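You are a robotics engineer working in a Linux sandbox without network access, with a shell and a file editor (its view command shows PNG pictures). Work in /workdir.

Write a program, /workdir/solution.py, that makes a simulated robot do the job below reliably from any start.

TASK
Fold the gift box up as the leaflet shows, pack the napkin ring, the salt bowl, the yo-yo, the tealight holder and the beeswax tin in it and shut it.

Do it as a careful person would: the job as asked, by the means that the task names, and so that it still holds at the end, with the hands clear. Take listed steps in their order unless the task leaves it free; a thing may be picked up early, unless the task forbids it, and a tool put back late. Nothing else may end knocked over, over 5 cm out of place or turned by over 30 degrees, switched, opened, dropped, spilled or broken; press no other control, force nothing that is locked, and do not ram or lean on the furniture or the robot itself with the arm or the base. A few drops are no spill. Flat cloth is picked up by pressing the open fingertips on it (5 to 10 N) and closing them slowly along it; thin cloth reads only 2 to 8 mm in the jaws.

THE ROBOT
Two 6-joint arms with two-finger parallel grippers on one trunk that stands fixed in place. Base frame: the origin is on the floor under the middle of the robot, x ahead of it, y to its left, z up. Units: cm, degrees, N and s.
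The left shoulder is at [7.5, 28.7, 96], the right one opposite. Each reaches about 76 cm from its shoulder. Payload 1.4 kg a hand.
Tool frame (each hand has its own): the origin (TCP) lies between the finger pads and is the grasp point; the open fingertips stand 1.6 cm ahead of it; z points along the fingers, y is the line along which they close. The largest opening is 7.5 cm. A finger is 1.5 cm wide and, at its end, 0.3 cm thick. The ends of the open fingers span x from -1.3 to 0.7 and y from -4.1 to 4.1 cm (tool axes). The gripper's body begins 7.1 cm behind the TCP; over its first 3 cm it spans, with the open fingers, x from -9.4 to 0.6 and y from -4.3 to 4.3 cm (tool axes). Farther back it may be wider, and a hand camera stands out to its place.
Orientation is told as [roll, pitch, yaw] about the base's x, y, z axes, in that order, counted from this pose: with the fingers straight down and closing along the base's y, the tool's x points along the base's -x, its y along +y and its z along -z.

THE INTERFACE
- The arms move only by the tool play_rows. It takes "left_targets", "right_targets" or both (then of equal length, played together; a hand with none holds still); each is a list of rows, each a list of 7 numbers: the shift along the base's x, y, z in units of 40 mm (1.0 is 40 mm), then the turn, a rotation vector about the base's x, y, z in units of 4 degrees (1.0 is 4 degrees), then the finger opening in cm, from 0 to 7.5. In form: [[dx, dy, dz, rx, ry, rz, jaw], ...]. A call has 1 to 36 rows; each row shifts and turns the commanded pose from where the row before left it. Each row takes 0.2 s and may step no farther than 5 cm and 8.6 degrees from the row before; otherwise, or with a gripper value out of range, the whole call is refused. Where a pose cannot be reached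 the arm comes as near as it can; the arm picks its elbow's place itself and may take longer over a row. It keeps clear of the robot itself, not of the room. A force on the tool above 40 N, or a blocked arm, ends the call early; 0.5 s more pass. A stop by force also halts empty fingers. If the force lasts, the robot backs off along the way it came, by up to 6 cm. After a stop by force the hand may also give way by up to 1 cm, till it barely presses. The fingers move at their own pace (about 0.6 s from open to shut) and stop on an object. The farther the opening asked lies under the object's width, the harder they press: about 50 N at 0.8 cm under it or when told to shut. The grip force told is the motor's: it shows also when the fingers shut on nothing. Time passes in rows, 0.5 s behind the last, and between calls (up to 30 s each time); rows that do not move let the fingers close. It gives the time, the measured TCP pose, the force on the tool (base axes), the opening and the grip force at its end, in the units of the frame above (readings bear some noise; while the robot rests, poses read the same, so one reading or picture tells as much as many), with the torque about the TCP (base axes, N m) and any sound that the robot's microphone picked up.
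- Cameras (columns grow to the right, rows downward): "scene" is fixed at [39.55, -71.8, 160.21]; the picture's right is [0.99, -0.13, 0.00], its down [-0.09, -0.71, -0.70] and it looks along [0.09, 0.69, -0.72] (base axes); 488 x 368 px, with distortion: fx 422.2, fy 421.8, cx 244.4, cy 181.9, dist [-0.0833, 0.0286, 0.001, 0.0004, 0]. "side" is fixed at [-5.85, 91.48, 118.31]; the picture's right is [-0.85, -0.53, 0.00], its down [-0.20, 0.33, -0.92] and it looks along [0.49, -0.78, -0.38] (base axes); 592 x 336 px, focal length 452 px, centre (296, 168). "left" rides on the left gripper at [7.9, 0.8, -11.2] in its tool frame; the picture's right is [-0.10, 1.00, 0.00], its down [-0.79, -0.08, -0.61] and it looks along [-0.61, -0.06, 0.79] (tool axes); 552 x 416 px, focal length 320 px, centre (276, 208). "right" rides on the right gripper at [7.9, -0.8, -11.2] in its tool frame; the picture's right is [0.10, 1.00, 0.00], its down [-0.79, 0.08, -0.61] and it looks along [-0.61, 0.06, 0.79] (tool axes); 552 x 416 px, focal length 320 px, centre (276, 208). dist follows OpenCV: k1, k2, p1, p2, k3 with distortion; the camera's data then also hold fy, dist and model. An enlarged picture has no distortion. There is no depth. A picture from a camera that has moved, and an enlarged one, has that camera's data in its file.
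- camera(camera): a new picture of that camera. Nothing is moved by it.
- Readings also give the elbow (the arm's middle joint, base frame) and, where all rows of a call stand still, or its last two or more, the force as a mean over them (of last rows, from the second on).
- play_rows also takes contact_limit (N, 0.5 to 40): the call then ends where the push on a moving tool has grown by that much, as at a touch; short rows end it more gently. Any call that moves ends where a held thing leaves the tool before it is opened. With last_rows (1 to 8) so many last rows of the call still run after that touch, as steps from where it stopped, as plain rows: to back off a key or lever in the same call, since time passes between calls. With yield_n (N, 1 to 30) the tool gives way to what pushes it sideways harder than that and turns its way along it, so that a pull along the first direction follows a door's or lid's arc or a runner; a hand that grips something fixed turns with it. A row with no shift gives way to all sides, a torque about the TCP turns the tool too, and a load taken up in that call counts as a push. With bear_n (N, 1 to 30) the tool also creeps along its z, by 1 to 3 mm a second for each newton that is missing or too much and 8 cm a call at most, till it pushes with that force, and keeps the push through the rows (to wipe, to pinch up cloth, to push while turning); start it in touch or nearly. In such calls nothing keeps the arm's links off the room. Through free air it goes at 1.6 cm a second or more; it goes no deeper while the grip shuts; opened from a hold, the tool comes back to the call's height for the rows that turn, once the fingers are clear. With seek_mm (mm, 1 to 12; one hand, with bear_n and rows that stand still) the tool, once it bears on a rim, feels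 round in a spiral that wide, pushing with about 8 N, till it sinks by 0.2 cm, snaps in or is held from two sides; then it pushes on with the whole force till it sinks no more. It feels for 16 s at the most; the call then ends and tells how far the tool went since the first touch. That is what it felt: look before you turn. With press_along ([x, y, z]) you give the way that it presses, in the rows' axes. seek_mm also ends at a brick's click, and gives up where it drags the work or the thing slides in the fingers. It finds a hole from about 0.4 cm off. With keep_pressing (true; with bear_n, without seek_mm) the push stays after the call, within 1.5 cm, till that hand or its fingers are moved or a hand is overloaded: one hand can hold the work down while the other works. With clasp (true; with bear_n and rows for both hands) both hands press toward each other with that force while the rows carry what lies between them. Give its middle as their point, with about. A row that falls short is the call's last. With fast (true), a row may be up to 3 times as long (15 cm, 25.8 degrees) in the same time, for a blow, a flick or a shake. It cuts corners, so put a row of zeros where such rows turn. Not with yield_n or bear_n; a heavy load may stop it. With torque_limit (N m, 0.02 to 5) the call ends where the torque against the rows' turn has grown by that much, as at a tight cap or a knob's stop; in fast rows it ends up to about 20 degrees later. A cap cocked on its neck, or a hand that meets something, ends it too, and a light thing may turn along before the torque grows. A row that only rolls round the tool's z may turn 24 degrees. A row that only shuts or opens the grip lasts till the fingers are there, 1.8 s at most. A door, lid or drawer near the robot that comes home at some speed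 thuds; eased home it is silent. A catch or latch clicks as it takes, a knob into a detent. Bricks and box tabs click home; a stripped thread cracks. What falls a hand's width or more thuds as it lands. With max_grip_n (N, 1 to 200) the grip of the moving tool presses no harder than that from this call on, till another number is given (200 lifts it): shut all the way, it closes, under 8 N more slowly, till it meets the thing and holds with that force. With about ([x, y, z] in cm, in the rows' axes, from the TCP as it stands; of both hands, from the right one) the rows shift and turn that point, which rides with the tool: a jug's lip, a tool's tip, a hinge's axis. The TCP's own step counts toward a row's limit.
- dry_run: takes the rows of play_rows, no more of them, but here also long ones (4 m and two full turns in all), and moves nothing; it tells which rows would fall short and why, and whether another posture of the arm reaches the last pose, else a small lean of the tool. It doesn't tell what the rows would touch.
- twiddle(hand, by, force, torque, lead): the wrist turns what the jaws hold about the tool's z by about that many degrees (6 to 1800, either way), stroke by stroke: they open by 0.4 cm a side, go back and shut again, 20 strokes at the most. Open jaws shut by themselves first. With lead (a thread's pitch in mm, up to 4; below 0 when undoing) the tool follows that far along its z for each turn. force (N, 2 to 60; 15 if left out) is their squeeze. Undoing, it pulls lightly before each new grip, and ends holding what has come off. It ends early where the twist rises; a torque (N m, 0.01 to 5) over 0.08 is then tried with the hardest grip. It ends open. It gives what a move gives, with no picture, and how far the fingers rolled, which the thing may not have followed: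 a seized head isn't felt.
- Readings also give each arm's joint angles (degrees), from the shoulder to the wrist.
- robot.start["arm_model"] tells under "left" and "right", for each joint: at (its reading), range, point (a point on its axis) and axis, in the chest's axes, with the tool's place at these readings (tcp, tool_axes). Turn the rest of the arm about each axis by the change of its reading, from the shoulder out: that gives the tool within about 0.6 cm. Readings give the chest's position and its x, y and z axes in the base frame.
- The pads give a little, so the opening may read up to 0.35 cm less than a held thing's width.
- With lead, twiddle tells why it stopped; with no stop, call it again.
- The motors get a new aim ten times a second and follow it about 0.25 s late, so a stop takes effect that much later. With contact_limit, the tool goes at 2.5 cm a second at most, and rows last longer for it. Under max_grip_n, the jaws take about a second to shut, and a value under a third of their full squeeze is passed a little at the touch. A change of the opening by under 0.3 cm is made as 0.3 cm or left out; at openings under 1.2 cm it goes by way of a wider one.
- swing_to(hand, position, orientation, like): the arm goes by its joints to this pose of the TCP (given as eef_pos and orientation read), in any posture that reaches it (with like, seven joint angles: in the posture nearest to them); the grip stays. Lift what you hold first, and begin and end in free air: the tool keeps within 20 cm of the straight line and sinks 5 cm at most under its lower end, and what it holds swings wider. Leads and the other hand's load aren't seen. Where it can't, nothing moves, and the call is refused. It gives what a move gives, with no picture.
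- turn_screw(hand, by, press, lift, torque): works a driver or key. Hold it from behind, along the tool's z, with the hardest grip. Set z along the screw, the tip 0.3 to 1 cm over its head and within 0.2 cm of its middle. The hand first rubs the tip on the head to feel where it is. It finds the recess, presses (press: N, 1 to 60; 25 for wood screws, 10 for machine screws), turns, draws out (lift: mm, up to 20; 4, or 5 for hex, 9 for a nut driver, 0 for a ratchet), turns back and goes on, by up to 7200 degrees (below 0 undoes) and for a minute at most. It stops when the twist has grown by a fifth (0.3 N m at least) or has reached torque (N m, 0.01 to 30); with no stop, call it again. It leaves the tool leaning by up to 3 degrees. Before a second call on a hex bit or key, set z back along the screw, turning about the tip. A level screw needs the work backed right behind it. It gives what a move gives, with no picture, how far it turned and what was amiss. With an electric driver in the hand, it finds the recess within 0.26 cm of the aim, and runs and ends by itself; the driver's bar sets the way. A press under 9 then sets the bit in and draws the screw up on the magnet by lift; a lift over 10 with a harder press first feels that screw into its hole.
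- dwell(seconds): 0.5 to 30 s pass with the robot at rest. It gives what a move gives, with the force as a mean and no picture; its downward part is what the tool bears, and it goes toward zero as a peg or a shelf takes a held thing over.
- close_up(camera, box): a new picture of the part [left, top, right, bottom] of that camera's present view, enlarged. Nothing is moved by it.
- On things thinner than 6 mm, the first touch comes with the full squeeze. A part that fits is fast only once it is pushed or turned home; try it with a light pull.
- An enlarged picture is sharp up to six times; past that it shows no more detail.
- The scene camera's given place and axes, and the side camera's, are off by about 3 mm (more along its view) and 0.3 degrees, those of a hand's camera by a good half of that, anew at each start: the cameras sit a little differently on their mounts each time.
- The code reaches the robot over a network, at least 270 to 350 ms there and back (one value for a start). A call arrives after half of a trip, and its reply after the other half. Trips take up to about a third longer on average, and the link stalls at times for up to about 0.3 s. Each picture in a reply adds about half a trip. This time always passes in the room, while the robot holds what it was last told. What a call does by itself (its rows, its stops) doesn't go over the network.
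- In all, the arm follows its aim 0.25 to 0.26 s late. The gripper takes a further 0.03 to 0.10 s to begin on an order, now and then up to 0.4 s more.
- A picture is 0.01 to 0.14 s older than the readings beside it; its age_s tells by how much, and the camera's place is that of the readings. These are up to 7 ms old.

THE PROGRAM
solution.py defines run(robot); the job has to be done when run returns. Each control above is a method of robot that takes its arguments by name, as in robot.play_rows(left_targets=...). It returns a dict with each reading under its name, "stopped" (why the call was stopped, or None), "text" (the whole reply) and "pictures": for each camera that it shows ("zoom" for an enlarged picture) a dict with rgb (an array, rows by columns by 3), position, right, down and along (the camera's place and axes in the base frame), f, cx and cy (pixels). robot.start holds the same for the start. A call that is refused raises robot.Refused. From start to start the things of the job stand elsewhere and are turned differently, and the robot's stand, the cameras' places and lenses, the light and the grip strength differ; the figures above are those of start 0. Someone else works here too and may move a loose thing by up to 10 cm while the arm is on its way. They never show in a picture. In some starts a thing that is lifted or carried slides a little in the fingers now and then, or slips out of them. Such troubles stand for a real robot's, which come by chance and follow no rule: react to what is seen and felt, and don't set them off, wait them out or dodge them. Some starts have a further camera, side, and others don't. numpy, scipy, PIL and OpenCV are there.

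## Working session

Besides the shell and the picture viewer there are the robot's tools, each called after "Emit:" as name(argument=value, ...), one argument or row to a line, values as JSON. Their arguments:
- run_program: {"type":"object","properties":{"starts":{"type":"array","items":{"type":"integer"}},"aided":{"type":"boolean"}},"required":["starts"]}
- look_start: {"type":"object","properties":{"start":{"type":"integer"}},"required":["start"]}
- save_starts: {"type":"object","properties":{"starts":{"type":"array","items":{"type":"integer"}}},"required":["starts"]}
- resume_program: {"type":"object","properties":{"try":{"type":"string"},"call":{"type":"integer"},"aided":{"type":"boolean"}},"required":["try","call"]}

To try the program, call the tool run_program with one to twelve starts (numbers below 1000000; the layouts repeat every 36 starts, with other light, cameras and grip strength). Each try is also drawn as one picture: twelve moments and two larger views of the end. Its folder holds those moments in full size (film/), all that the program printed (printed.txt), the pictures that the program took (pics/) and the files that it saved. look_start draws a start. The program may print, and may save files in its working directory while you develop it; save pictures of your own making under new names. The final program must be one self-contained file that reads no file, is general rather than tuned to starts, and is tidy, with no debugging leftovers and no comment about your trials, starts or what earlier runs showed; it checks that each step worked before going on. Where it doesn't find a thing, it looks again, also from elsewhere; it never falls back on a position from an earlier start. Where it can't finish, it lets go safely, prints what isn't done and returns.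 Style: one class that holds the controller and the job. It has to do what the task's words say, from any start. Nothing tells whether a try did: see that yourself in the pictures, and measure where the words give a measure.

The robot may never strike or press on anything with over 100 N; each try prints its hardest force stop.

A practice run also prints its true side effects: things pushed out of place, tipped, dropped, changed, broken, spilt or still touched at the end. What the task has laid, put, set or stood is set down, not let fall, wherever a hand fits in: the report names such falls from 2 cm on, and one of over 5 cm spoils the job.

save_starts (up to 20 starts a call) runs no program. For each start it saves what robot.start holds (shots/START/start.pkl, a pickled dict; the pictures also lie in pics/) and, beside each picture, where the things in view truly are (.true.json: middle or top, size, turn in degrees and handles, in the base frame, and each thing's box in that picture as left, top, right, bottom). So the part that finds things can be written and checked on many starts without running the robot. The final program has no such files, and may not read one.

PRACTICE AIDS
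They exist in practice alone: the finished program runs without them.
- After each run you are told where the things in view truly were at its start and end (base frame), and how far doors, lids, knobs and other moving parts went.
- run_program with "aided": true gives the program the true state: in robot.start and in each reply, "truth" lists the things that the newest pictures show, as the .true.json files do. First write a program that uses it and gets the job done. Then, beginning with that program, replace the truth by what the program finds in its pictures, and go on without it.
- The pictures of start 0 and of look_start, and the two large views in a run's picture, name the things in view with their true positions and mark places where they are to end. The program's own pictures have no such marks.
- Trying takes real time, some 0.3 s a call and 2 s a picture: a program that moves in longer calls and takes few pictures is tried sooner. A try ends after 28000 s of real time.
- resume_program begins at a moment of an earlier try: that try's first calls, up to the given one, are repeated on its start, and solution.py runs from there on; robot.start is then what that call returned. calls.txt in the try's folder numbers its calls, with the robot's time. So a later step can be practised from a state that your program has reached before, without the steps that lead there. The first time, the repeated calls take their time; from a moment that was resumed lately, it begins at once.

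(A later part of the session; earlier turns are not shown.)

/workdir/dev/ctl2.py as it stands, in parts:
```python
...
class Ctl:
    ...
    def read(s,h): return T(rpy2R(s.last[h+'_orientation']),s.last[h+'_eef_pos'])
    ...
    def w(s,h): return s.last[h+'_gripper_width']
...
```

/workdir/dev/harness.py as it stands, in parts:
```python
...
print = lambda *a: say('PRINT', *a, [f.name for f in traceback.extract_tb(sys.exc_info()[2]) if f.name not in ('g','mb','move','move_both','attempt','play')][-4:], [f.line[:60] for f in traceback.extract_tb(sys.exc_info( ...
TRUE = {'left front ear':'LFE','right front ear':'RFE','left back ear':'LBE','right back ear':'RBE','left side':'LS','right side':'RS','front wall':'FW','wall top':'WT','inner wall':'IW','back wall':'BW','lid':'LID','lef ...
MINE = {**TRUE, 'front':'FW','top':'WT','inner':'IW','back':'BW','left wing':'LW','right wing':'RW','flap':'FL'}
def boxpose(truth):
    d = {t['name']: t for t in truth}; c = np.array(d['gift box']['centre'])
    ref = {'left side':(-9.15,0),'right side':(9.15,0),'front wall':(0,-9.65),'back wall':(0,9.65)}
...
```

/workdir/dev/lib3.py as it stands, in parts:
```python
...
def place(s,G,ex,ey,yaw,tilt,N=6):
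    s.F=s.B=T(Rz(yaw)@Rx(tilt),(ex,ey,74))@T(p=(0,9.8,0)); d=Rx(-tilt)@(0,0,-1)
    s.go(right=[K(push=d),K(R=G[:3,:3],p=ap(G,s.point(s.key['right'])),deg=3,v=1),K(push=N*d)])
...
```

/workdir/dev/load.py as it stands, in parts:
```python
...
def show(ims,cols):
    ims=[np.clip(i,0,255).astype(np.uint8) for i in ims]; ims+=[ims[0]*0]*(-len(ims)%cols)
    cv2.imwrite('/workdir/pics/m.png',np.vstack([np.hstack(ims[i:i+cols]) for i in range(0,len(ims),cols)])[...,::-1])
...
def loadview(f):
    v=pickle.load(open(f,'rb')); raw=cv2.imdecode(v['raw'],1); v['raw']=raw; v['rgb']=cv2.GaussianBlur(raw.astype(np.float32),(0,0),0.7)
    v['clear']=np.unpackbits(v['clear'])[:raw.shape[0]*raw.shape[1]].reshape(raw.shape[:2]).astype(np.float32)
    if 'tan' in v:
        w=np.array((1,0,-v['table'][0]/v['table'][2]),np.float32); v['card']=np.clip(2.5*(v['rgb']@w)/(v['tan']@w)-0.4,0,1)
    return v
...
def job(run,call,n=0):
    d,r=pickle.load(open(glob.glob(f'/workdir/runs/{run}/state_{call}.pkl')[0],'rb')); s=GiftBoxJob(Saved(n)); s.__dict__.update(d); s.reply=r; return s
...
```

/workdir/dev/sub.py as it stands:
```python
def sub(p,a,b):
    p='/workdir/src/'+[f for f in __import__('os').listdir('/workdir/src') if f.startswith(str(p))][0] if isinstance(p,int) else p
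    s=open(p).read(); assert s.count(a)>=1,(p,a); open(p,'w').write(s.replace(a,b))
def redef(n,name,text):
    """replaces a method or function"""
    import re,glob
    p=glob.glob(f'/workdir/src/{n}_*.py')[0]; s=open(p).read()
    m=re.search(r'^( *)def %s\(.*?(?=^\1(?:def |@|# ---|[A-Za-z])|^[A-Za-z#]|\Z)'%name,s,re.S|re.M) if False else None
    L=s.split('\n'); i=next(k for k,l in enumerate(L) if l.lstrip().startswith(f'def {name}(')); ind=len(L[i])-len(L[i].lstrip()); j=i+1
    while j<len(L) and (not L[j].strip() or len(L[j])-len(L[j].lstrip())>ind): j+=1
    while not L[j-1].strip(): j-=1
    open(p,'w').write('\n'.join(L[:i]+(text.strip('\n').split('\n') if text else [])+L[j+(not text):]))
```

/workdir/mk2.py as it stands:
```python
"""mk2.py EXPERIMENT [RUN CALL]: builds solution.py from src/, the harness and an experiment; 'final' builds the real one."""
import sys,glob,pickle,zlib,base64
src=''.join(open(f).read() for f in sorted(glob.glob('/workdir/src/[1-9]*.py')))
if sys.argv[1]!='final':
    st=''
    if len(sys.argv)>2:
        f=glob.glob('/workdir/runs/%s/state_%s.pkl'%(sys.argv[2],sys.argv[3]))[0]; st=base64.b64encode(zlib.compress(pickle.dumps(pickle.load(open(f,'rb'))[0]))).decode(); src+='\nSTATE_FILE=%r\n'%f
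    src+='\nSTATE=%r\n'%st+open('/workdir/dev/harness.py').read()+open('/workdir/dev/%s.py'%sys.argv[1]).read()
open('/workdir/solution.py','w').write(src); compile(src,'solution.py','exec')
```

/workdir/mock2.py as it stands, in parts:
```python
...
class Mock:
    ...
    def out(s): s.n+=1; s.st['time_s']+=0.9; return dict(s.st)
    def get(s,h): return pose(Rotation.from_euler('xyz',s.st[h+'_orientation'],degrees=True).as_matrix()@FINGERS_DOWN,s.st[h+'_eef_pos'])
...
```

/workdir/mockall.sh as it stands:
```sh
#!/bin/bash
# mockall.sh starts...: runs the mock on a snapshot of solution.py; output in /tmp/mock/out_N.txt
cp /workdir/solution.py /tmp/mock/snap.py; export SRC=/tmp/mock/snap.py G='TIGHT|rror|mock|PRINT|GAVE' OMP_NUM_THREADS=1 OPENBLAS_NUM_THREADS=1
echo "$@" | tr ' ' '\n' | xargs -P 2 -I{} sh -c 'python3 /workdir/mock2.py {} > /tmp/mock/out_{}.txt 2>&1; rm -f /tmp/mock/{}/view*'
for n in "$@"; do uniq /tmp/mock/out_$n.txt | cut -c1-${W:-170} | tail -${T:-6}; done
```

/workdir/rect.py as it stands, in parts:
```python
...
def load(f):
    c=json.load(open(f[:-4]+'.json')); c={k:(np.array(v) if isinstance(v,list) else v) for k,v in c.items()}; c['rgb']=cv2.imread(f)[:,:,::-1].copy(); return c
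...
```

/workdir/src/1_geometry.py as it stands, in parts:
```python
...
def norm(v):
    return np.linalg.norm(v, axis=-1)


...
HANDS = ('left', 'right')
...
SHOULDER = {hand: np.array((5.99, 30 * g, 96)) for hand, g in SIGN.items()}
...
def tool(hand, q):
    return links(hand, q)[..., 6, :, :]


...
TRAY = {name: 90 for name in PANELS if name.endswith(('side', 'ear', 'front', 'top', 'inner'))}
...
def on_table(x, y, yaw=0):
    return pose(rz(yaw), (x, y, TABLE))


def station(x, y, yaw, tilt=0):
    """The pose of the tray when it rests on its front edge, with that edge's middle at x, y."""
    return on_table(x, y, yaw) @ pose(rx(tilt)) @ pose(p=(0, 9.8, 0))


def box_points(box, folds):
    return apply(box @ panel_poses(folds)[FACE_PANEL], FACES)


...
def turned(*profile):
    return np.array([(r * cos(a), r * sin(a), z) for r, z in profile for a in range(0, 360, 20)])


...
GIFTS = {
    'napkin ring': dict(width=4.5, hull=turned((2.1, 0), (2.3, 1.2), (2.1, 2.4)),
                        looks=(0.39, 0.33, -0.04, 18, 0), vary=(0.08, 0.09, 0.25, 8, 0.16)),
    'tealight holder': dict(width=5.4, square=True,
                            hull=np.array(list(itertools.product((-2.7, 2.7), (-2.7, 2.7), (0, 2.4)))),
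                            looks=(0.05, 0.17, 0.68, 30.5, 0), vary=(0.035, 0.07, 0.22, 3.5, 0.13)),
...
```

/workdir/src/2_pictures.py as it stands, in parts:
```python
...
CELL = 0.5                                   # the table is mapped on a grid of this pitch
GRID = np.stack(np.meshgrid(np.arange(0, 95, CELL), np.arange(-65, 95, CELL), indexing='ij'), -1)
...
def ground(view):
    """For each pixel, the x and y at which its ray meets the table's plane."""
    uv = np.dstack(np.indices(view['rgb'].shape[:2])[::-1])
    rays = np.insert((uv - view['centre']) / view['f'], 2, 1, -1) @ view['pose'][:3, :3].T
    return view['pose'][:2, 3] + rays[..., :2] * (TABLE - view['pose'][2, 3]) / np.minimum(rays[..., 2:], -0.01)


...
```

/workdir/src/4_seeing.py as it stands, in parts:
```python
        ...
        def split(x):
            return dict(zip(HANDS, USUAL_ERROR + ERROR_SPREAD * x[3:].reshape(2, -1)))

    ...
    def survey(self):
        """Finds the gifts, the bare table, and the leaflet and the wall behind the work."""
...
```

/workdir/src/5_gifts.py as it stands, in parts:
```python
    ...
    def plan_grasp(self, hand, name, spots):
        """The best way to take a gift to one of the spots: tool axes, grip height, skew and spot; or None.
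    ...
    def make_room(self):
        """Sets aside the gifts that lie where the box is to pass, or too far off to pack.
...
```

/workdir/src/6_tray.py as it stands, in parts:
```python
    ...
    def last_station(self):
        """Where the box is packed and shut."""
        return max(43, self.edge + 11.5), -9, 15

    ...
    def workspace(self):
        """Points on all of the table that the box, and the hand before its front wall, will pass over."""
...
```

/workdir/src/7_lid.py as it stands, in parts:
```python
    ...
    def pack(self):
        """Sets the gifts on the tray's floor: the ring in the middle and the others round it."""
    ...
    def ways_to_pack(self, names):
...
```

```bash
cd /workdir && for d in runs/115_* runs/117_*; do echo "${d#runs/}: $(grep -E '^(raise_front|roll_front|sink_tabs)' $d/log.txt | sed -E 's/F[0-9]+//g; s/[a-z]+_[a-z]+/|/' | tr '\n' ' ' | cut -c1-330)"; done | grep -E 'start(0|5|18|22|26|27|29|30|31):' ; grep -n -B3 -A12 '^raise_front' runs/117_start31/log.txt | cut -c1-220; grep -n -B6 -A12 '^sink_tabs' runs/117_start29/log.txt | cut -c1-220
```

```text
115_start0: | 2/0/0w0.0 27/8/7w0.2 91/45/14w6.0 | 91/98/52w3.4 91/97/60w2.9 90/71/110w0.9 90/70/108w1.7 | 90/91/90w7.5 90/91/90w7.5 89/89/90w7.0 89/89/90w7.3 
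115_start18: | 2/1/0w0.1 27/8/7w0.2 91/40/14w6.0 | 91/98/43w3.6 91/97/60w2.5 90/70/110w0.9 88/74/90w1.8 | 90/70/110w7.0 90/70/110w7.0 90/70/110w7.0 | 90/90/91w7.5 90/90/90w7.5 89/89/91w7.0 89/89/91w7.3 
115_start5: | 1/0/0w0.0 25/8/7w0.2 91/43/13w6.0 | 91/98/50w3.3 91/96/61w2.7 90/70/110w0.9 89/73/92w1.7 | 90/90/90w7.5 90/90/90w7.5 89/89/90w7.0 89/89/90w7.5 
117_start22: | 2/0/0w0.0 27/8/7w0.2 91/44/14w6.0 | 91/98/48w3.6 91/96/60w2.6 90/71/109w0.9 90/70/108w1.7 | 90/91/90w7.5 90/91/90w7.5 89/90/90w7.0 89/90/90w7.3 
117_start26: | 2/1/0w0.0 27/8/7w0.2 91/45/14w6.0 | 91/98/50w3.4 91/96/60w2.7 90/70/110w0.9 89/74/93w1.7 | 90/90/90w7.5 90/90/90w7.5 89/89/90w7.0 89/89/90w7.3 
117_start27: | 2/1/0w0.0 27/8/7w0.2 91/42/14w6.0 | 91/98/43w3.6 91/97/60w2.5 90/70/110w0.9 89/74/92w1.7 | 90/90/90w7.5 90/90/90w7.5 89/89/90w7.0 89/89/90w7.3 
117_start29: | 2/1/0w0.0 27/8/7w0.2 91/46/13w6.0 | 91/98/47w3.6 91/97/60w2.7 90/69/111w0.9 89/74/93w1.8 | 90/70/110w7.0 90/70/110w7.0 90/70/110w7.0 | 90/90/90w7.5 90/90/90w7.5 89/89/90w7.0 89/89/90w7.4 
117_start30: | 1/0/0w0.0 25/8/7w0.2 91/42/13w6.0 | 91/98/45w3.6 91/97/60w2.6 90/71/109w0.9 90/70/108w1.7 | 90/90/90w7.5 90/90/90w7.5 89/89/90w7.0 89/89/90w7.3 
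117_start31: | 2/1/0w0.0 26/8/7w0.2 91/41/13w6.0 | 90/71/82w3.4 90/66/114w1.1 90/59/113w1.4 | 90/82/99w7.5 90/82/99w7.5 90/80/99w7.0 90/80/99w7.3 
53-fold_ear -1 1 152/84w0.0F2 89/84w0.0F1
54-== folding the left back ear call 348 t 1060 cpu 31
55- look 353 r 80!IW 0.67!FW!WT!IW 0.70!FW!WT 0.83 1.00 (38.6,8.3,-0) err-0.0,0.3,0.2 
56:raise_front 2/1/0w0.0F4 26/8/7w0.2F16 91/41/13w6.0F5
57-   > 365 stopped in row 7 (right hand): the held thing left the tool; the commanded pose is now the measured one
58-roll_front 90/71/82w3.4F4 90/66/114w1.1F3 90/59/113w1.4F3
59-   > 375 heard: click, click
60-sink_tabs 90/82/99w7.5F27 90/82/99w7.5F9 90/80/99w7.0F12 90/80/99w7.3F0
61- look 382 r !FL!RW 0.61!FL 0.72!FL 0.69!FL 1.00 1.00 (38.9,8.0,1) err0.1,0.1,0.3 
62-== folding the front wall call 382 t 1184 cpu 36
63- look 385 r 1.00 (39.0,7.9,1) err0.3,0.0,0.1 
64- look 393 l 1.00 (38.6,7.8,8) err0.1,-0.0,-0.0 
65- look 402 l 1.00 (38.6,8.3,9) err0.3,0.2,0.6 BW=33/34
66-fold_back 91w0.2F19 35w0.2F6 34w3.2F2
67-== folding the back wall call 402 t 1267 cpu 38
68- look 406 r 1.00 (38.5,8.3,9) err0.2,0.3,0.6 
65-fold_ear -1 1 152/84w0.0F1 89/84w0.0F2
66-== folding the left back ear call 396 t 1287 cpu 38
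67- look 400 r 86!IW 0.63!FW!WT!IW 0.76!FW!WT 0.78 1.00 (42.0,6.6,-1) err0.2,-0.0,-0.1 
68-raise_front 2/1/0w0.0F1 27/8/7w0.2F21 91/46/13w6.0F4
69-roll_front 91/98/47w3.6F7 91/97/60w2.7F3 90/69/111w0.9F4 89/74/93w1.8F4
70-   > 419 stopped in row 4 (left hand): the force on the tool passed its limit at 40 N (the readings are from after the stop); the commanded
71:sink_tabs 90/70/110w7.0F2 90/70/110w7.0F21 90/70/110w7.0F21
72-PRINT Trouble in folding the front wall: stopped in row 4 (left hand): the force on the tool passed its limit at 40 N (the readings are from after the stop) ['fold_front', 'sink_tabs'] ["self.move('right', Key(R=astri
73-   > resync right
74- look 426 l 1.00 (42.0,6.0,-1) err0.5,-0.2,0.1 
75-   > resync left
76- look 431 r 0.86!IW 0.89!IW 0.79 0.85 0.84 1.00 1.00 (41.8,6.3,-0) err0.3,0.0,0.3 
77-   > 439 heard: click, click
78:sink_tabs 90/90/90w7.5F28 90/90/90w7.5F10 89/89/90w7.0F10 89/89/90w7.4F1
79- look 446 r 63!RFE 0.64!RFE 0.73 0.89 0.89 1.00 1.00 (42.0,6.0,-0) err0.4,-0.2,0.1 
80-== folding the front wall call 446 t 1471 cpu 45
81- look 449 r 1.00 (42.2,5.8,-0) err0.5,-0.3,-0.1 
82- look 457 l 1.00 (42.9,6.6,5) err0.4,-0.3,-0.0 
83- look 466 l 1.00 (42.9,6.6,5) err0.4,0.0,0.5 BW=34/35
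84-fold_back 91w0.2F13 35w0.2F3 35w3.2F3
85-== folding the back wall call 466 t 1553 cpu 47
86- look 470 r 1.00 (42.8,6.4,5) err0.3,-0.1,0.3 
87- look 477 l 0.98 (37.8,-1.5,35) err0.1,-0.5,-0.2 BW=33/35 LW=2/0
88- look 486 l 0.88 (37.8,-0.9,36) err0.5,-0.2,-0.2 BW=33/35 LW=92/82
89-fold_wing -1 1w0.2F1 140w0.2F1 82w2.5F2
90-== folding the left wing call 486 t 1622 cpu 49
```

```bash
cd /workdir && cat > /tmp/a.py <<'E'
exec(open('/workdir/dev/load.py').read())
vs=[loadview(f'/workdir/runs/117_start31/view_{n}.pkl') for n in (353,382,385,485)]
for v in vs: print({TRUE[t['name'][9:]]:round(t['now']) for t in v['truth'] if t['name'][9:] in TRUE})
show([v['raw'] for v in vs],2)
E
python3 /tmp/a.py
```

```text
{'RFE': 89, 'LFE': 89, 'FW': 0, 'WT': 0, 'RS': 81, 'IW': 0, 'LS': 83, 'RBE': 92, 'FL': 0}
{'FL': 0, 'WT': 80, 'LID': 0, 'LW': 0, 'IW': 99, 'LFE': 90, 'FW': 90, 'LS': 91, 'RFE': 90}
{'WT': 80, 'RS': 89, 'RBE': 91, 'IW': 99, 'LS': 91, 'FW': 90, 'RFE': 90, 'LBE': 89, 'LFE': 90}
{'WT': 76, 'IW': 103, 'LFE': 90, 'FW': 90, 'LS': 91, 'RFE': 90, 'RS': 89, 'LBE': 89, 'RBE': 90}
```

View /workdir/pics/m.png

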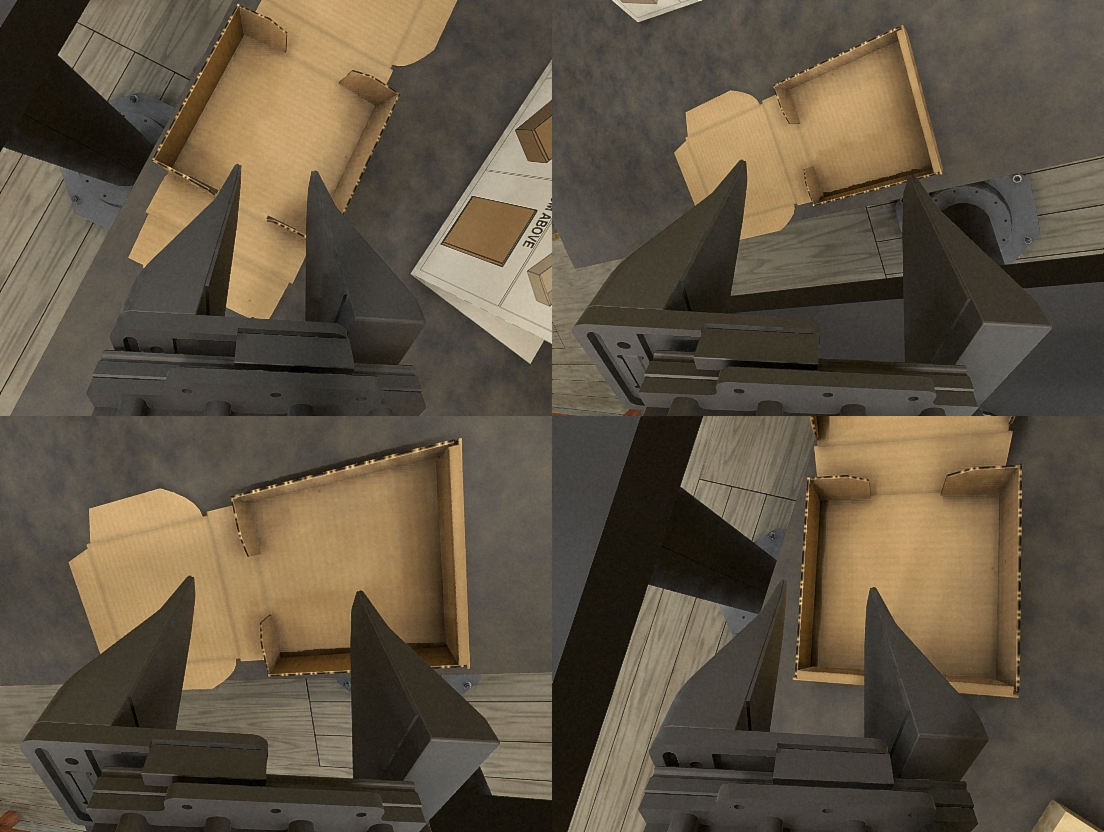

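```bash
cd /workdir && grep -n "def pack" -A22 src/7_lid.py; cat mock2.py | cut -c1-260
```

```text
144:    def pack(self):
145-        """Sets the gifts on the tray's floor: the ring in the middle and the others round it."""
146-        self.park('left')
147-        self.look('right')
148-        tries = dict.fromkeys(GIFTS, 0)
149-        for _ in range(18):
150-            if len(self.gifts) < len(GIFTS):
151-                self.find_gifts()
152-            hand, name, choice = next(self.ways_to_pack(sorted(GIFTS, key=lambda name: tries[name] // 3)), (None,) * 3)
153-            if hand:
154-                tries[name] += 1
155-                if self.transfer(hand, name, *choice):
156-                    self.packed.add(name)
157-            elif any(abs(self.in_box(name)).max() > 8 for name in GIFTS):
158-                self.find_gifts()
159-                raise RuntimeError('a gift is out of reach')
160-            elif self.check_packing():
161-                return
162-        raise RuntimeError('the gifts keep slipping')
163-
164-    def check_packing(self):
165-        """Tells whether the gifts lie where they were set down; those that don't are to be packed anew."""
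166-        meant = {name: self.in_box(name) for name in GIFTS if name in self.packed}
"""Kinematic stand-in with flat-shaded pictures: mock2.py START"""
import sys,os,json,glob,pickle,time
D='/tmp/mock/'+sys.argv[1]; os.makedirs(D,exist_ok=True); os.chdir(D); os.system('rm -f *.pkl')
exec(compile(open(os.environ.get('SRC','/workdir/solution.py')).read(),'/workdir/solution.py','exec'))
JOB=[]; _init=GiftBoxJob.__init__
def init(s,r): JOB[:]=[s]; _init(s,r)
GiftBoxJob.__init__=init
_stroke=GiftBoxJob.stroke
def stroke(s,g,*a,**k):
    _stroke(s,g,*a,**k); s.folds[FLANK[g]+' side']+=20; s.box=s.box@pose(p=(-g*0.7,0,0))
GiftBoxJob.stroke=stroke
class Mock:
    class Refused(Exception): pass
    def __init__(s,n):
        s.start=pickle.load(open(f'/workdir/shots/{n}/start.pkl','rb')); d={t['name']:t for f in glob.glob(f'/workdir/shots/{n}/pics/*.true.json') for t in json.load(open(f))['things']}
        s.start['truth']=list(d.values()); s.box=boxpose(s.start['truth']); s.gifts={k:on_table(*d[k]['centre'][:2],d[k]['yaw']) for k in GIFTS}
        if 'STATE_FILE' in globals(): s.start.update(pickle.load(open(STATE_FILE,'rb'))[1])
        s.st=dict(s.start,text='',stopped=None); s.n=0; s.moved=False; s.edge=json.load(open('/workdir/dev/edges.json'))[n%36]; s.foot=float(os.environ.get('FOOT',max(54,s.box[0,3]+22,s.edge+37,*[M[0,3]+8 for M in s.gifts.values() if M[1,3]>-5])))
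    def out(s): s.n+=1; s.st['time_s']+=0.9; return dict(s.st)
    def get(s,h): return pose(Rotation.from_euler('xyz',s.st[h+'_orientation'],degrees=True).as_matrix()@FINGERS_DOWN,s.st[h+'_eef_pos'])
    def swing_to(s,hand,position,orientation,like=None): s.st[hand+'_eef_pos']=position; s.st[hand+'_orientation']=orientation; return s.out()
    def play_rows(s,**k):
        s.moved=True
        for h in HANDS:
            Ms=[]
            for r in k.get(h+'_targets',[]):
                r=np.array(r); assert norm(r[:3])<=1.25 and norm(r[3:6])<=2.15 and 0<=r[6]<=7.5,r
                M=s.get(h); s.st[h+'_eef_pos']=(M[:3,3]+r[:3]*4).tolist(); s.st[h+'_orientation']=Rotation.from_matrix(from_vector(r[3:6]*4)@M[:3,:3]@FINGERS_DOWN).as_euler('xyz',degrees=True).tolist()
                s.st[h+'_gripper_width']=max(.2,JOB[0].aim[h]['width']); s.st['heard']='click'; Ms.append(s.get(h)); s.st['time_s']+=0.2
            if Ms:
                q,m=joints(h,np.array(Ms)); g=JOB[0].clearance(h,q,s.st[h+'_gripper_width'],JOB[0].backdrop).min(0)
                if m.min()<-1 or (g<(1,-12,0.8,1.5)).any(): say('TIGHT',h,'joint %.1f'%m.min(),q[m.argmin()].round(),'body/table/leaflet/arm',g.round(1),[f.name for f in traceback.extract_stack()[3:-4]][-4:])
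        return s.out()
    def camera(s,camera):
        if camera not in HANDS or not s.moved and 'STATE_FILE' not in globals(): return s.out()
        j=JOB[0]; p=dict(s.start['pictures'][camera]); v=dict(rgb=p['rgb'],f=p['f'],centre=np.array((p['cx'],p['cy']))-.5,pose=true_camera(camera,joints(camera,s.get(camera))[0],j.error[camera] if j.bare is not None else USUAL_ERROR+ERROR_SPREAD*np.cos(np.aran
        box,gifts=(j.box,j.gifts) if j.bare is not None else (s.box,s.gifts); tan=np.array(j.colours[camera][1] if camera in j.colours else (170,135,90.))
        im=np.zeros_like(p['rgb']); im[:]=j.colours[camera][0] if camera in j.colours else (70,65,62); im[draw(v,[apply(inv(v['pose']),[(x,y,74) for x in (s.foot,s.foot+20) for y in (y0,y0+5)]) for y0 in range(0,45,5) if apply(inv(v['pose']),(s.foot,y0,74))[2]
        u,w=np.meshgrid(np.arange(552),np.arange(416)); ray=np.stack([(u-v['centre'][0])/v['f'],(w-v['centre'][1])/v['f'],u*0+1],-1)@v['pose'][:3,:3].T; im[v['pose'][0,3]+ray[...,0]*(74-v['pose'][2,3])/np.minimum(ray[...,2],-.01)<s.edge]=(72,70,60)
        im[draw_box(v,box@panel_poses(j.folds))>0]=tan
        for n,M in gifts.items(): t=GIFTS[n]['looks']; im[draw(v,[apply(inv(v['pose'])@M,GIFTS[n]['hull'])])>0]=np.minimum(255,np.array(j.colours[camera][0] if camera in j.colours else (70,65,62))*np.exp(np.array([t[0],0,-t[1]])+t[2]+.1+3*(n in j.packed)))
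        p['rgb']=im; return {**s.out(),'pictures':{camera:p}}
    def __getattr__(s,a): return lambda **k: s.out()
for n in sys.argv[1:]:
    m=Mock(int(n)); run(m); say('mock',n,'calls',m.n,'time',round(m.st['time_s']))
os.system('cut -c1-200 log.txt | grep -E "%s" | tail -%s'%(os.environ.get('G','.'),os.environ.get('N',25)))
```

```bash
cd /workdir && python3 - <<'E'
s=open('/workdir/mock2.py').read()
if 'ENDS' not in s:
    s=s.replace("<s.edge]=(72,70,60)","<s.edge]=(72,70,60); im[ground(v)[...,1]<s.end]=(72,70,60)")
    s=s.replace("s.n=0; s.moved=False;","s.n=0; s.moved=False; s.end=ENDS.get(n,-41);")
    s=s.replace("class Mock:","ENDS={0:-46,1:-45.5,2:-35,3:-45.5,4:-36,5:-51,6:-51,7:-50.5,9:-46,11:-35.5,17:-51,18:-51,22:-46,23:-31,24:-46,26:-31,27:-36,29:-46,30:-45.5,31:-36,32:-31,33:-36.5,34:-35.5}\nclass Mock:")
    open('/workdir/mock2.py','w').write(s)
E
cat > /tmp/h.py <<'E'
exec(open('/workdir/dev/load.py').read())
best=pickle.load(open('/tmp/best.pkl','rb'))
for n in map(int,sys.argv[1:]):
    d,c0,c=best[n]; s=job(d,c,n)
    vs=[loadview(f) for f in sorted(glob.glob(f'/workdir/runs/{d}/view_*.pkl')) if c0<int(f.split('_')[-1][:-4])<=c]
    it=iter([vs,[]]); s.scan=lambda *a: next(it); s.survey(); out=[]
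    def transfer(hand,name,R,h,sk,spot): s.gifts[name]=spot; out.append(f'{hand[0]}:{name[:4]}{spot[:2,3].round().astype(int).tolist()}'); return True
    s.transfer=transfer; s.make_room(); T=cKDTree(s.workspace()[:,:2])
    print(n,s.edge,s.end,*out,'left:',[(k[:4],round(float(T.query(p[:2,3])[0]),1)) for k,p in s.gifts.items() if T.query(p[:2,3])[0]<4.5 or not 24<norm(p[:2,3]-SHOULDER['right'][:2])<59],flush=True)
E
export OMP_NUM_THREADS=1; python3 /tmp/h.py 27 23 26 32 4 & python3 /tmp/h.py 11 31 33 34 2 29 30; wait
```

```text
27 32.0 -36.0 r:napk[59, -20] r:teal[50, -25] r:salt[58, -29] r:yo-y[44, -31] l:bees[48, -12] left: [('bees', 0.2)]
11 27.0 -35.5 r:napk[54, -15] r:teal[61, -20] r:salt[55, -26] r:yo-y[40, -31] left: []
23 16.5 -31.0 r:napk[50, -13] r:teal[58, -10] r:salt[43, -18] r:yo-y[56, -19] r:bees[49, -24] left: []
31 26.5 -36.0 r:napk[52, -21] r:teal[61, -18] r:salt[46, -27] r:yo-y[58, -27] r:bees[38, -31] left: []
33 22.0 -36.5 r:napk[54, -15] r:teal[61, -20] r:salt[58, -28] r:bees[44, -29] left: []
26 22.0 -31.0 r:napk[54, -15] r:teal[48, -21] r:salt[61, -20] r:yo-y[55, -26] l:bees[46, -12] left: [('bees', 0.4)]
34 17.5 -35.5 r:napk[54, -14] r:teal[61, -19] r:salt[52, -23] r:yo-y[59, -28] left: []
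32 21.0 -31.5 r:napk[58, -12] r:teal[55, -21] r:salt[46, -22] r:yo-y[62, -26] l:bees[48, -12] left: [('bees', 0.2)]
2 22.0 -35.5 r:napk[59, -14] r:teal[45, -24] r:salt[58, -23] r:yo-y[52, -29] left: []
4 27.5 -36.5 r:napk[54, -15] r:teal[50, -23] r:salt[61, -20] r:yo-y[57, -28] r:bees[44, -29] left: []
29 32.0 -46.5 r:napk[60, -12] r:teal[49, -27] r:salt[57, -30] left: []
30 32.0 -45.5 r:napk[57, -16] r:teal[50, -21] r:salt[62, -23] r:yo-y[55, -28] left: []
```

```bash
cd /workdir && cat > /tmp/i.py <<'E'
exec(open('/workdir/dev/load.py').read())
best=pickle.load(open('/tmp/best.pkl','rb')); ims=[]
for n in (27,26,32,23):
    d,c0,c=best[n]; s=job(d,c,n)
    vs=[loadview(f) for f in sorted(glob.glob(f'/workdir/runs/{d}/view_*.pkl')) if c0<int(f.split('_')[-1][:-4])<=c]
    it=iter([vs,[]]); s.scan=lambda *a: next(it); s.survey()
    W=cKDTree(s.workspace()[:,:2]).query(GRID)[0]; m=CELL*ndimage.distance_transform_edt(s.bare); B=cKDTree(s.backdrop[:,:2]).query(GRID)[0]; r=norm(GRID-SHOULDER['right'][:2])
    im=np.zeros(GRID.shape[:2]+(3,),np.uint8); im[s.bare]=90; im[W<5.5]=(120,90,60); im[W<1]=(200,160,100); im[(m>4)&(B>7)&(abs(r-41.5)<15.5)&(W>5.5)]=(0,160,0); im[B<1]=255; im[abs(r-57)<.3]=(0,0,255)
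    im[(GRID[...,0]%10==0)&(GRID[...,1]%10==0)]=255
    for p in s.gifts.values(): im[norm(GRID-p[:2,3])<2.6]=(255,0,0)
    ims.append(cv2.resize(im[20:160,40:190][::-1,::-1],None,fx=3,fy=3,interpolation=0))
show(ims,2)
E
python3 /tmp/i.py
```

```text
(no output)
```

View /workdir/pics/m.png

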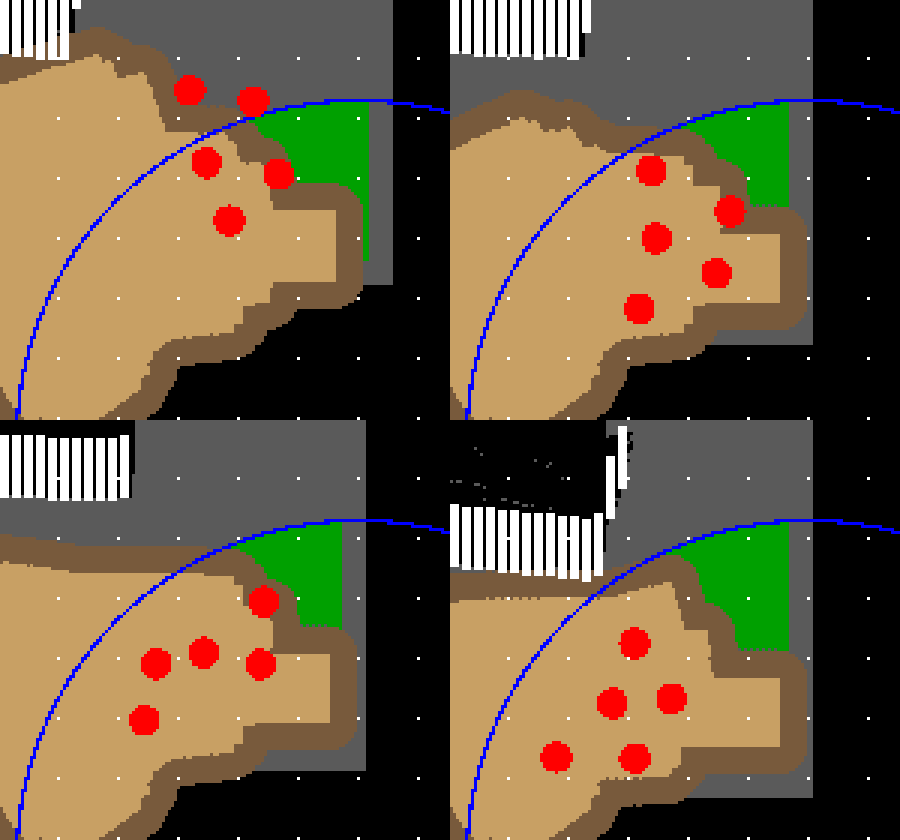

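```bash
cd /workdir && cat dev/edges.json; cat > /tmp/e.py <<'E'
exec(open('/workdir/dev/sub.py').read())
redef(5,'make_room','''
    def parking(self, needed, movers):
        """Spots on the bare table, clear of the needed points, that leave room for all these gifts.

        The roomiest come first.
        """
        cells = GRID.reshape(-1, 2)
        spare = np.min([2 * (CELL * ndimage.distance_transform_edt(self.bare).ravel() - 4.2),
                        cKDTree(self.backdrop[:, :2]).query(cells)[0] - 7, needed.query(cells)[0] - 5.5,
                        (15.5 - abs(norm(cells - SHOULDER['right'][:2]) - 41.5)) / 2, -cells[:, 1],
                        *[norm(cells - self.gifts[name][:2, 3]) - 8.3 for name in set(self.gifts) - set(movers)]], 0)
        corners = (48, -12) + np.r_[[(0, 0)], turned((99, 0))[:, :2]]
        for slack, corner in itertools.product(np.arange(0, 2, 0.3), corners):
            free, spots = cells[spare > -slack], []
            while len(free):
                spots.append(free[np.argmin(norm((free - corner) * (0.6, 1)))])
                free = free[norm(free - spots[-1]) > 8.3 - slack]
            if len(spots) >= len(movers):
                yield from spots

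    def make_room(self):
        """Sets aside the gifts that lie where the box is to pass, or too far off to pack.

        What only the left hand can reach, it sets down within reach of the right one.
        """
        needed = {'right': cKDTree(self.workspace()[:, :2]), 'left': cKDTree(box_points(self.box, self.folds)[:, :2])}

        def in_the_way(name):
            xy = self.gifts[name][:2, 3]
            return needed['right'].query(xy)[0] < 4.5 or not 24 < norm(xy - SHOULDER['right'][:2]) < 59

        def choices():
            movers = [name for name in self.gifts if in_the_way(name) and ('right', name) not in moved]
            for hand, name in itertools.product(HANDS[::-1], movers):
                others = np.array([place[:2, 3] for other, place in self.gifts.items() if other != name])
                spots = self.parking(needed[hand], movers if hand == 'right' else [name])
                spots = (xy for xy in spots if norm(others - xy).min() > 6.4)
                for x, y in itertools.islice(spots, 0 if (hand, name) in moved else 6):
                    choice = self.plan_grasp(hand, name, on_table(x, y, np.arange(0, 360, 15)))
                    if choice:
                        yield hand, name, *choice

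        moved = set()
        for _ in range(14):
            choice = next(choices(), None)
            if not choice:
                return
            if self.transfer(*choice):
                moved.add(choice[:2])
''')
E
python3 /tmp/e.py; cat >> /tmp/h.py <<'E'
    s.folds={**TRAY,'back':40,'lid':9,'left wing':95,'right wing':95,'flap':70}; s.box=station(*s.last_station()); out=[]
    s.aim['left']['pose']=tool('left',np.array((-35.0, 5, 90, 65, 90, 0)))
    P=np.array([p[:2,3] for p in s.gifts.values()]); sp=np.sort(norm(P[:,None]-P).ravel())[5]
    while (w:=next(s.ways_to_pack(GIFTS),None)): s.gifts[w[1]]=w[2][3]; s.packed.add(w[1]); out.append('%s:%s dip%.0f'%(w[0][0],w[1][:4],np.degrees(np.arcsin(-w[2][0][2,2]))))
    print('   ',n,'spacing %.1f'%sp,'pack',len(out),*out,flush=True)
E
export OMP_NUM_THREADS=1; python3 /tmp/h.py 27 23 26 32 4 & python3 /tmp/h.py 11 31 33 2 30; wait; for n in 10 20 21 28 35; do grep -l "finding the gifts" runs/*_start$n/log.txt | tail -1; done
```

```text
[26.5, 26.5, 17.0, 22.0, 27.0, 17.0, 27.0, 21.5, 17.0, 26.5, 32.5, 26.5, 22.0, 22.0, 27.0, 22.5, 21.5, 17.0, 21.5, 27.5, 32.5, 26.5, 27.0, 17.0, 27.5, 22.0, 22.0, 31.5, 26.5, 31.5, 32.0, 27.0, 21.5, 22.0, 17.0, 37.0]27 32.0 -36.0 r:napk[58, -23] r:teal[48, -28] r:salt[57, -14] r:yo-y[40, -31] r:bees[50, -20] left: []
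11 27.0 -35.5 r:napk[54, -15] r:teal[62, -18] r:salt[55, -24] r:yo-y[58, -8] left: []
    11 spacing 8.4 pack 5 r:napk dip80 r:teal dip74 r:salt dip80 r:yo-y dip65 r:bees dip85
    27 spacing 8.4 pack 5 r:napk dip75 r:teal dip80 r:salt dip75 r:yo-y dip65 r:bees dip85
23 16.5 -31.0 r:napk[50, -13] r:teal[58, -10] r:salt[43, -18] r:yo-y[56, -19] r:bees[49, -24] left: []
31 26.5 -36.0 r:napk[58, -8] r:teal[47, -20] r:salt[62, -18] r:yo-y[55, -24] r:bees[54, -15] left: []
    31 spacing 8.4 pack 5 r:napk dip65 r:teal dip75 r:salt dip60 r:yo-y dip65 r:bees dip85
    23 spacing 8.4 pack 5 r:napk dip80 r:teal dip70 r:salt dip90 r:yo-y dip65 r:bees dip85
33 22.0 -36.5 r:napk[54, -15] r:teal[58, -8] r:salt[62, -18] r:bees[59, -26] left: []
26 22.0 -31.0 r:napk[54, -15] r:teal[58, -8] r:salt[47, -20] r:yo-y[62, -18] r:bees[55, -24] left: []
    33 spacing 8.4 pack 5 r:napk dip80 r:teal dip67 r:salt dip70 r:yo-y dip65 r:bees dip75
    26 spacing 8.4 pack 5 r:napk dip80 r:teal dip65 r:salt dip90 r:yo-y dip65 r:bees dip85
2 22.0 -35.5 r:napk[56, -11] r:teal[61, -18] r:salt[44, -23] r:yo-y[56, -25] left: []
32 21.0 -31.5 r:napk[58, -8] r:teal[47, -20] r:salt[62, -18] r:yo-y[55, -24] r:bees[54, -15] left: []
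    2 spacing 8.3 pack 5 r:napk dip75 r:teal dip70 r:salt dip90 r:yo-y dip65 r:bees dip85
30 32.0 -45.5 r:napk[57, -14] r:teal[50, -20] r:salt[58, -23] r:yo-y[54, -31] left: []
    32 spacing 8.4 pack 5 r:napk dip65 r:teal dip80 r:salt dip70 r:yo-y dip65 r:bees dip85
4 27.5 -36.5 r:napk[54, -15] r:teal[58, -8] r:salt[47, -20] r:yo-y[62, -18] r:bees[55, -24] left: []
    30 spacing 8.5 pack 5 r:napk dip75 r:teal dip75 r:salt dip80 r:yo-y dip65 r:bees dip85
    4 spacing 8.4 pack 5 r:napk dip80 r:teal dip65 r:salt dip90 r:yo-y dip65 r:bees dip85
runs/094_start10/log.txt
runs/094_start20/log.txt
runs/094_start21/log.txt
runs/094_start28/log.txt
runs/094_start35/log.txt
```

```bash
cd /workdir && python3 mk2.py g2 && T=3 ./mockall.sh 27 26 35 20
```

```text
mock 27 calls 626 time 1744
mock 26 calls 613 time 1727
mock 35 calls 630 time 1752
mock 20 calls 630 time 1770
```

```bash
cd /workdir && grep -E '^==' /tmp/mock/27/log.txt | sed -n '1,4p;$p'
```

```text
== finding the blank call 79 t 154 cpu 10
== finding the gifts call 124 t 231 cpu 13
== making room call 195 t 370 cpu 16
== raising the sides call 257 t 542 cpu 21
== shutting the lid call 626 t 1743 cpu 56
```

Emit:
run_program(
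  starts=[26,27,29,30,31,71,46,56,57,64,68,59],
  aided=true,
)

```text
start 26: the program ran to its end; ended at 1983 s after 625 calls; force stops 1, the hardest at 40 N; side effects: none; picture: runs/118_start26/film.png
truly, at the start (base frame, cm): gift box middle [40.3, 23.9, 74.1], turned 26.0 degrees; napkin ring middle [33.9, -14.8, 75.2], turned -87.0 degrees; gift box inside top [40.2, 24.0, 74.3], turned 26.0 degrees; salt bowl middle [39.8, -4.6, 75.2], turned -28.0 degrees; yo-yo middle [51.1, -4.0, 75.2], turned 11.0 degrees; tealight holder middle [44.4, -16.7, 75.2], turned -54.0 degrees; beeswax tin middle [28.0, -1.8, 75.0], turned -75.0 degrees; gift box left front ear middle [35.4, 7.7, 74.1], turned to -0.0 degrees (shut 90.0, open 0.0); gift box left side middle [29.9, 18.7, 74.1], turned to 0.0 degrees (shut 90.0, open 0.0); gift box front wall middle [45.7, 13.0, 74.1], turned to -0.0 degrees (shut 90.0, open 0.0); gift box inner wall middle [48.2, 8.1, 74.1], turned to 0.0 degrees (shut 90.0, open 0.0); gift box wall top middle [46.9, 10.5, 74.1], turned to -0.0 degrees (shut 90.0, open 0.0); gift box left back ear middle [24.5, 29.5, 74.1], turned to 0.0 degrees (shut 90.0, open 0.0); gift box back wall middle [34.9, 34.7, 74.1], turned to -0.0 degrees (shut 90.0, open 0.0); gift box right side middle [50.7, 29.0, 74.1], turned to 0.0 degrees (shut 90.0, open 0.0); gift box right front ear middle [56.1, 18.1, 74.1], turned to -0.0 degrees (shut 90.0, open 0.0)
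truly, at the end (base frame, cm): gift box middle [40.0, 0.5, 74.1], turned 14.0 degrees; napkin ring middle [39.7, 0.5, 75.5], turned -90.0 degrees; gift box inside top [39.9, 0.7, 74.3], turned 14.0 degrees; salt bowl middle [36.4, -4.4, 75.5], turned -50.0 degrees; yo-yo middle [42.9, 5.9, 75.5], turned 25.0 degrees; tealight holder middle [34.1, 3.5, 75.5], turned -76.0 degrees; beeswax tin middle [44.8, -2.3, 75.3], turned -90.0 degrees; gift box left lid wing middle [31.8, -1.2, 77.1], turned to 99.7 degrees (shut 90.0, open 0.0); gift box left side middle [31.2, -1.8, 76.6], turned to 90.9 degrees (shut 90.0, open 0.0); gift box lid middle [39.8, 1.2, 79.0], turned to 92.7 degrees (shut 90.0, open 0.0); gift box left front ear middle [36.3, -10.1, 76.6], turned to 89.6 degrees (shut 90.0, open 0.0); gift box wall top middle [42.3, -8.6, 79.1], turned to 85.9 degrees (shut 90.0, open 0.0); gift box left back ear middle [31.5, 7.9, 76.6], turned to 90.0 degrees (shut 90.0, open 0.0); gift box lid flap middle [42.1, -7.8, 77.0], turned to 87.0 degrees (shut 90.0, open 0.0); gift box inner wall middle [42.2, -8.2, 76.7], turned to 93.2 degrees (shut 90.0, open 0.0); gift box front wall middle [42.4, -8.9, 76.6], turned to 89.4 degrees (shut 90.0, open 0.0)
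truly, parts that move: gift box left front ear turns from 90 (shut) to 0 (open) degrees: -0 at the start, -10.2 to 150.8 on the way, 89.6 at the end; gift box left side turns from 90 (shut) to 0 (open) degrees: 0 at the start, 0 to 139.4 on the way, 90.9 at the end; gift box front wall turns from 90 (shut) to 0 (open) degrees: -0 at the start, -0 to 90.7 on the way, 89.4 at the end; gift box inner wall turns from 90 (shut) to 0 (open) degrees: 0 at the start, 0 to 110.3 on the way, 93.2 at the end; gift box wall top turns from 90 (shut) to 0 (open) degrees: -0 at the start, -0 to 98.1 on the way, 85.9 at the end; gift box left back ear turns from 90 (shut) to 0 (open) degrees: 0 at the start, -10.2 to 154 on the way, 90 at the end; gift box back wall turns from 90 (shut) to 0 (open) degrees: -0 at the start, -0 to 91 on the way, 87.5 at the end; gift box right side turns from 90 (shut) to 0 (open) degrees: 0 at the start, 0 to 137.7 on the way, 89.6 at the end

start 27: the program ran to its end; ended at 2007 s after 637 calls; force stops 0; side effects: none; picture: runs/118_start27/film.png
truly, at the start (base frame, cm): gift box middle [51.7, 22.8, 74.1], turned 18.0 degrees; napkin ring middle [52.0, -4.3, 75.2], turned -154.0 degrees; gift box inside top [51.7, 22.9, 74.3], turned 18.0 degrees; salt bowl middle [62.4, -12.1, 75.2], turned -146.0 degrees; yo-yo middle [64.0, -1.6, 75.2], turned -59.0 degrees; tealight holder middle [42.3, -8.1, 75.2], turned 166.0 degrees; beeswax tin middle [50.2, -16.3, 75.0], turned -108.0 degrees; gift box left side middle [40.6, 19.2, 74.1], turned to 0.0 degrees (shut 90.0, open 0.0); gift box left front ear middle [44.4, 7.5, 74.1], turned to -0.0 degrees (shut 90.0, open 0.0); gift box left back ear middle [37.0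, 30.7, 74.1], turned to 0.0 degrees (shut 90.0, open 0.0); gift box front wall middle [55.4, 11.2, 74.1], turned to -0.0 degrees (shut 90.0, open 0.0); gift box back wall middle [48.0, 34.3, 74.1], turned to -0.0 degrees (shut 90.0, open 0.0); gift box wall top middle [56.3, 8.6, 74.1], turned to -0.0 degrees (shut 90.0, open 0.0); gift box inner wall middle [57.1, 5.9, 74.1], turned to 0.0 degrees (shut 90.0, open 0.0); gift box left lid wing middle [34.2, 42.4, 74.1], turned to 0.0 degrees (shut 90.0, open 0.0); gift box right side middle [62.8, 26.3, 74.1], turned to 0.0 degrees (shut 90.0, open 0.0)
truly, at the end (base frame, cm): gift box middle [40.6, 0.1, 74.1], turned 14.0 degrees; napkin ring middle [40.2, 0.1, 75.5], turned -143.0 degrees; gift box inside top [40.6, 0.2, 74.3], turned 14.0 degrees; salt bowl middle [37.0, -5.1, 75.5], turned -134.0 degrees; yo-yo middle [43.7, 5.6, 75.5], turned -46.0 degrees; tealight holder middle [34.5, 3.2, 75.5], turned -167.0 degrees; beeswax tin middle [45.4, -2.9, 75.3], turned -94.0 degrees; gift box left lid wing middle [32.3, -1.6, 77.1], turned to 97.4 degrees (shut 90.0, open 0.0); gift box left side middle [31.7, -2.1, 76.6], turned to 90.6 degrees (shut 90.0, open 0.0); gift box lid middle [40.4, 0.7, 79.1], turned to 92.5 degrees (shut 90.0, open 0.0); gift box left front ear middle [36.8, -10.5, 76.6], turned to 89.6 degrees (shut 90.0, open 0.0); gift box wall top middle [42.8, -9.0, 79.1], turned to 86.2 degrees (shut 90.0, open 0.0); gift box left back ear middle [32.2, 7.6, 76.6], turned to 89.5 degrees (shut 90.0, open 0.0); gift box lid flap middle [42.6, -8.2, 77.0], turned to 87.1 degrees (shut 90.0, open 0.0); gift box inner wall middle [42.7, -8.7, 76.7], turned to 92.9 degrees (shut 90.0, open 0.0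); gift box front wall middle [42.9, -9.4, 76.6], turned to 89.4 degrees (shut 90.0, open 0.0)
truly, parts that move: gift box left side turns from 90 (shut) to 0 (open) degrees: 0 at the start, 0 to 141.8 on the way, 90.6 at the end; gift box left front ear turns from 90 (shut) to 0 (open) degrees: -0 at the start, -15.1 to 150.7 on the way, 89.6 at the end; gift box left back ear turns from 90 (shut) to 0 (open) degrees: 0 at the start, -15 to 153.4 on the way, 89.5 at the end; gift box front wall turns from 90 (shut) to 0 (open) degrees: -0 at the start, -0 to 90.6 on the way, 89.4 at the end; gift box back wall turns from 90 (shut) to 0 (open) degrees: -0 at the start, -0.1 to 91.3 on the way, 87.5 at the end; gift box wall top turns from 90 (shut) to 0 (open) degrees: -0 at the start, -0 to 98.3 on the way, 86.2 at the end; gift box inner wall turns from 90 (shut) to 0 (open) degrees: 0 at the start, 0 to 110.5 on the way, 92.9 at the end; gift box left lid wing turns from 90 (shut) to 0 (open) degrees: 0 at the start, -0.8 to 163.9 on the way, 97.4 at the end

start 29: the program ran to its end; ended at 3221 s after 1184 calls; force stops 1, the hardest at 40 N; side effects: beeswax tin was let fall 3 cm into its place; picture: runs/118_start29/film.png
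truly, at the start (base frame, cm): gift box middle [50.9, 17.3, 74.1], turned 7.0 degrees; napkin ring middle [67.7, -9.9, 75.2], turned 141.0 degrees; gift box inside top [50.9, 17.5, 74.3], turned 7.0 degrees; salt bowl middle [43.6, -7.2, 75.2], turned 149.0 degrees; yo-yo middle [61.2, -22.1, 75.2], turned -106.0 degrees; tealight holder middle [42.3, -21.9, 75.2], turned -86.0 degrees; beeswax tin middle [52.7, -18.5, 75.0], turned 66.0 degrees; gift box left front ear middle [40.8, 3.9, 74.1], turned to -0.0 degrees (shut 90.0, open 0.0); gift box left side middle [39.3, 16.0, 74.1], turned to 0.0 degrees (shut 90.0, open 0.0); gift box left back ear middle [38.0, 28.0, 74.1], turned to 0.0 degrees (shut 90.0, open 0.0); wax pot middle [37.0, -86.0, 76.0], turned -90.0 degrees; gift box front wall middle [52.3, 5.3, 74.1], turned to -0.0 degrees (shut 90.0, open 0.0); gift box wall top middle [52.6, 2.5, 74.1], turned to -0.0 degrees (shut 90.0, open 0.0); cork block middle [44.5, -86.0, 75.8], turned -90.0 degrees; gift box inner wall middle [52.9, -0.2, 74.1], turned to 0.0 degrees (shut 90.0, open 0.0); wax brush middle [51.0, -86.0, 77.7], turned -90.0 degrees
truly, at the end (base frame, cm): gift box middle [38.8, 10.8, 74.1], turned 14.0 degrees; napkin ring middle [39.6, 11.9, 75.5], turned 158.0 degrees; gift box inside top [38.8, 10.9, 74.3], turned 14.0 degrees; salt bowl middle [35.9, 5.4, 75.5], turned 114.0 degrees; yo-yo middle [45.1, 7.9, 75.5], turned -72.0 degrees; tealight holder middle [33.6, 14.2, 75.5], turned -79.0 degrees; beeswax tin middle [45.6, -2.0, 75.0], turned 52.0 degrees; gift box left side middle [30.0, 8.6, 76.6], turned to 91.5 degrees (shut 90.0, open 0.0); gift box left back ear middle [30.5, 18.3, 76.5], turned to 90.8 degrees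 (shut 90.0, open 0.0); gift box wall top middle [41.0, 1.7, 79.1], turned to 85.7 degrees (shut 90.0, open 0.0); gift box left lid wing middle [25.8, 27.5, 84.9], turned to 90.6 degrees (shut 90.0, open 0.0); gift box inner wall middle [40.9, 2.1, 76.7], turned to 93.5 degrees (shut 90.0, open 0.0); gift box left front ear middle [35.0, 0.3, 76.5], turned to 89.6 degrees (shut 90.0, open 0.0); gift box back wall middle [36.1, 22.1, 75.6], turned to 36.3 degrees (shut 90.0, open 0.0); gift box front wall middle [41.1, 1.4, 76.6], turned to 89.4 degrees (shut 90.0, open 0.0); gift box right back ear middle [42.8, 21.6, 76.6], turned to 84.5 degrees (shut 90.0, open 0.0)
truly, parts that move: gift box left front ear turns from 90 (shut) to 0 (open) degrees: -0 at the start, -12 to 145.2 on the way, 89.6 at the end; gift box left side turns from 90 (shut) to 0 (open) degrees: 0 at the start, 0 to 140.3 on the way, 91.5 at the end; gift box left back ear turns from 90 (shut) to 0 (open) degrees: 0 at the start, -11.9 to 156.9 on the way, 90.8 at the end; gift box front wall turns from 90 (shut) to 0 (open) degrees: -0 at the start, -0 to 90.6 on the way, 89.4 at the end; gift box wall top turns from 90 (shut) to 0 (open) degrees: -0 at the start, -0 to 98 on the way, 85.7 at the end; gift box inner wall turns from 90 (shut) to 0 (open) degrees: 0 at the start, 0 to 109.9 on the way, 93.5 at the end; gift box back wall turns from 90 (shut) to 0 (open) degrees: -0 at the start, -0.2 to 91.1 on the way, 36.3 at the end; gift box left lid wing turns from 90 (shut) to 0 (open) degrees: 0 at the start, 0 to 159.5 on the way, 90.6 at the end

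start 30: the program ran to its end; ended at 2163 s after 694 calls; force stops 1, the hardest at 40 N; side effects: none; picture: runs/118_start30/film.png
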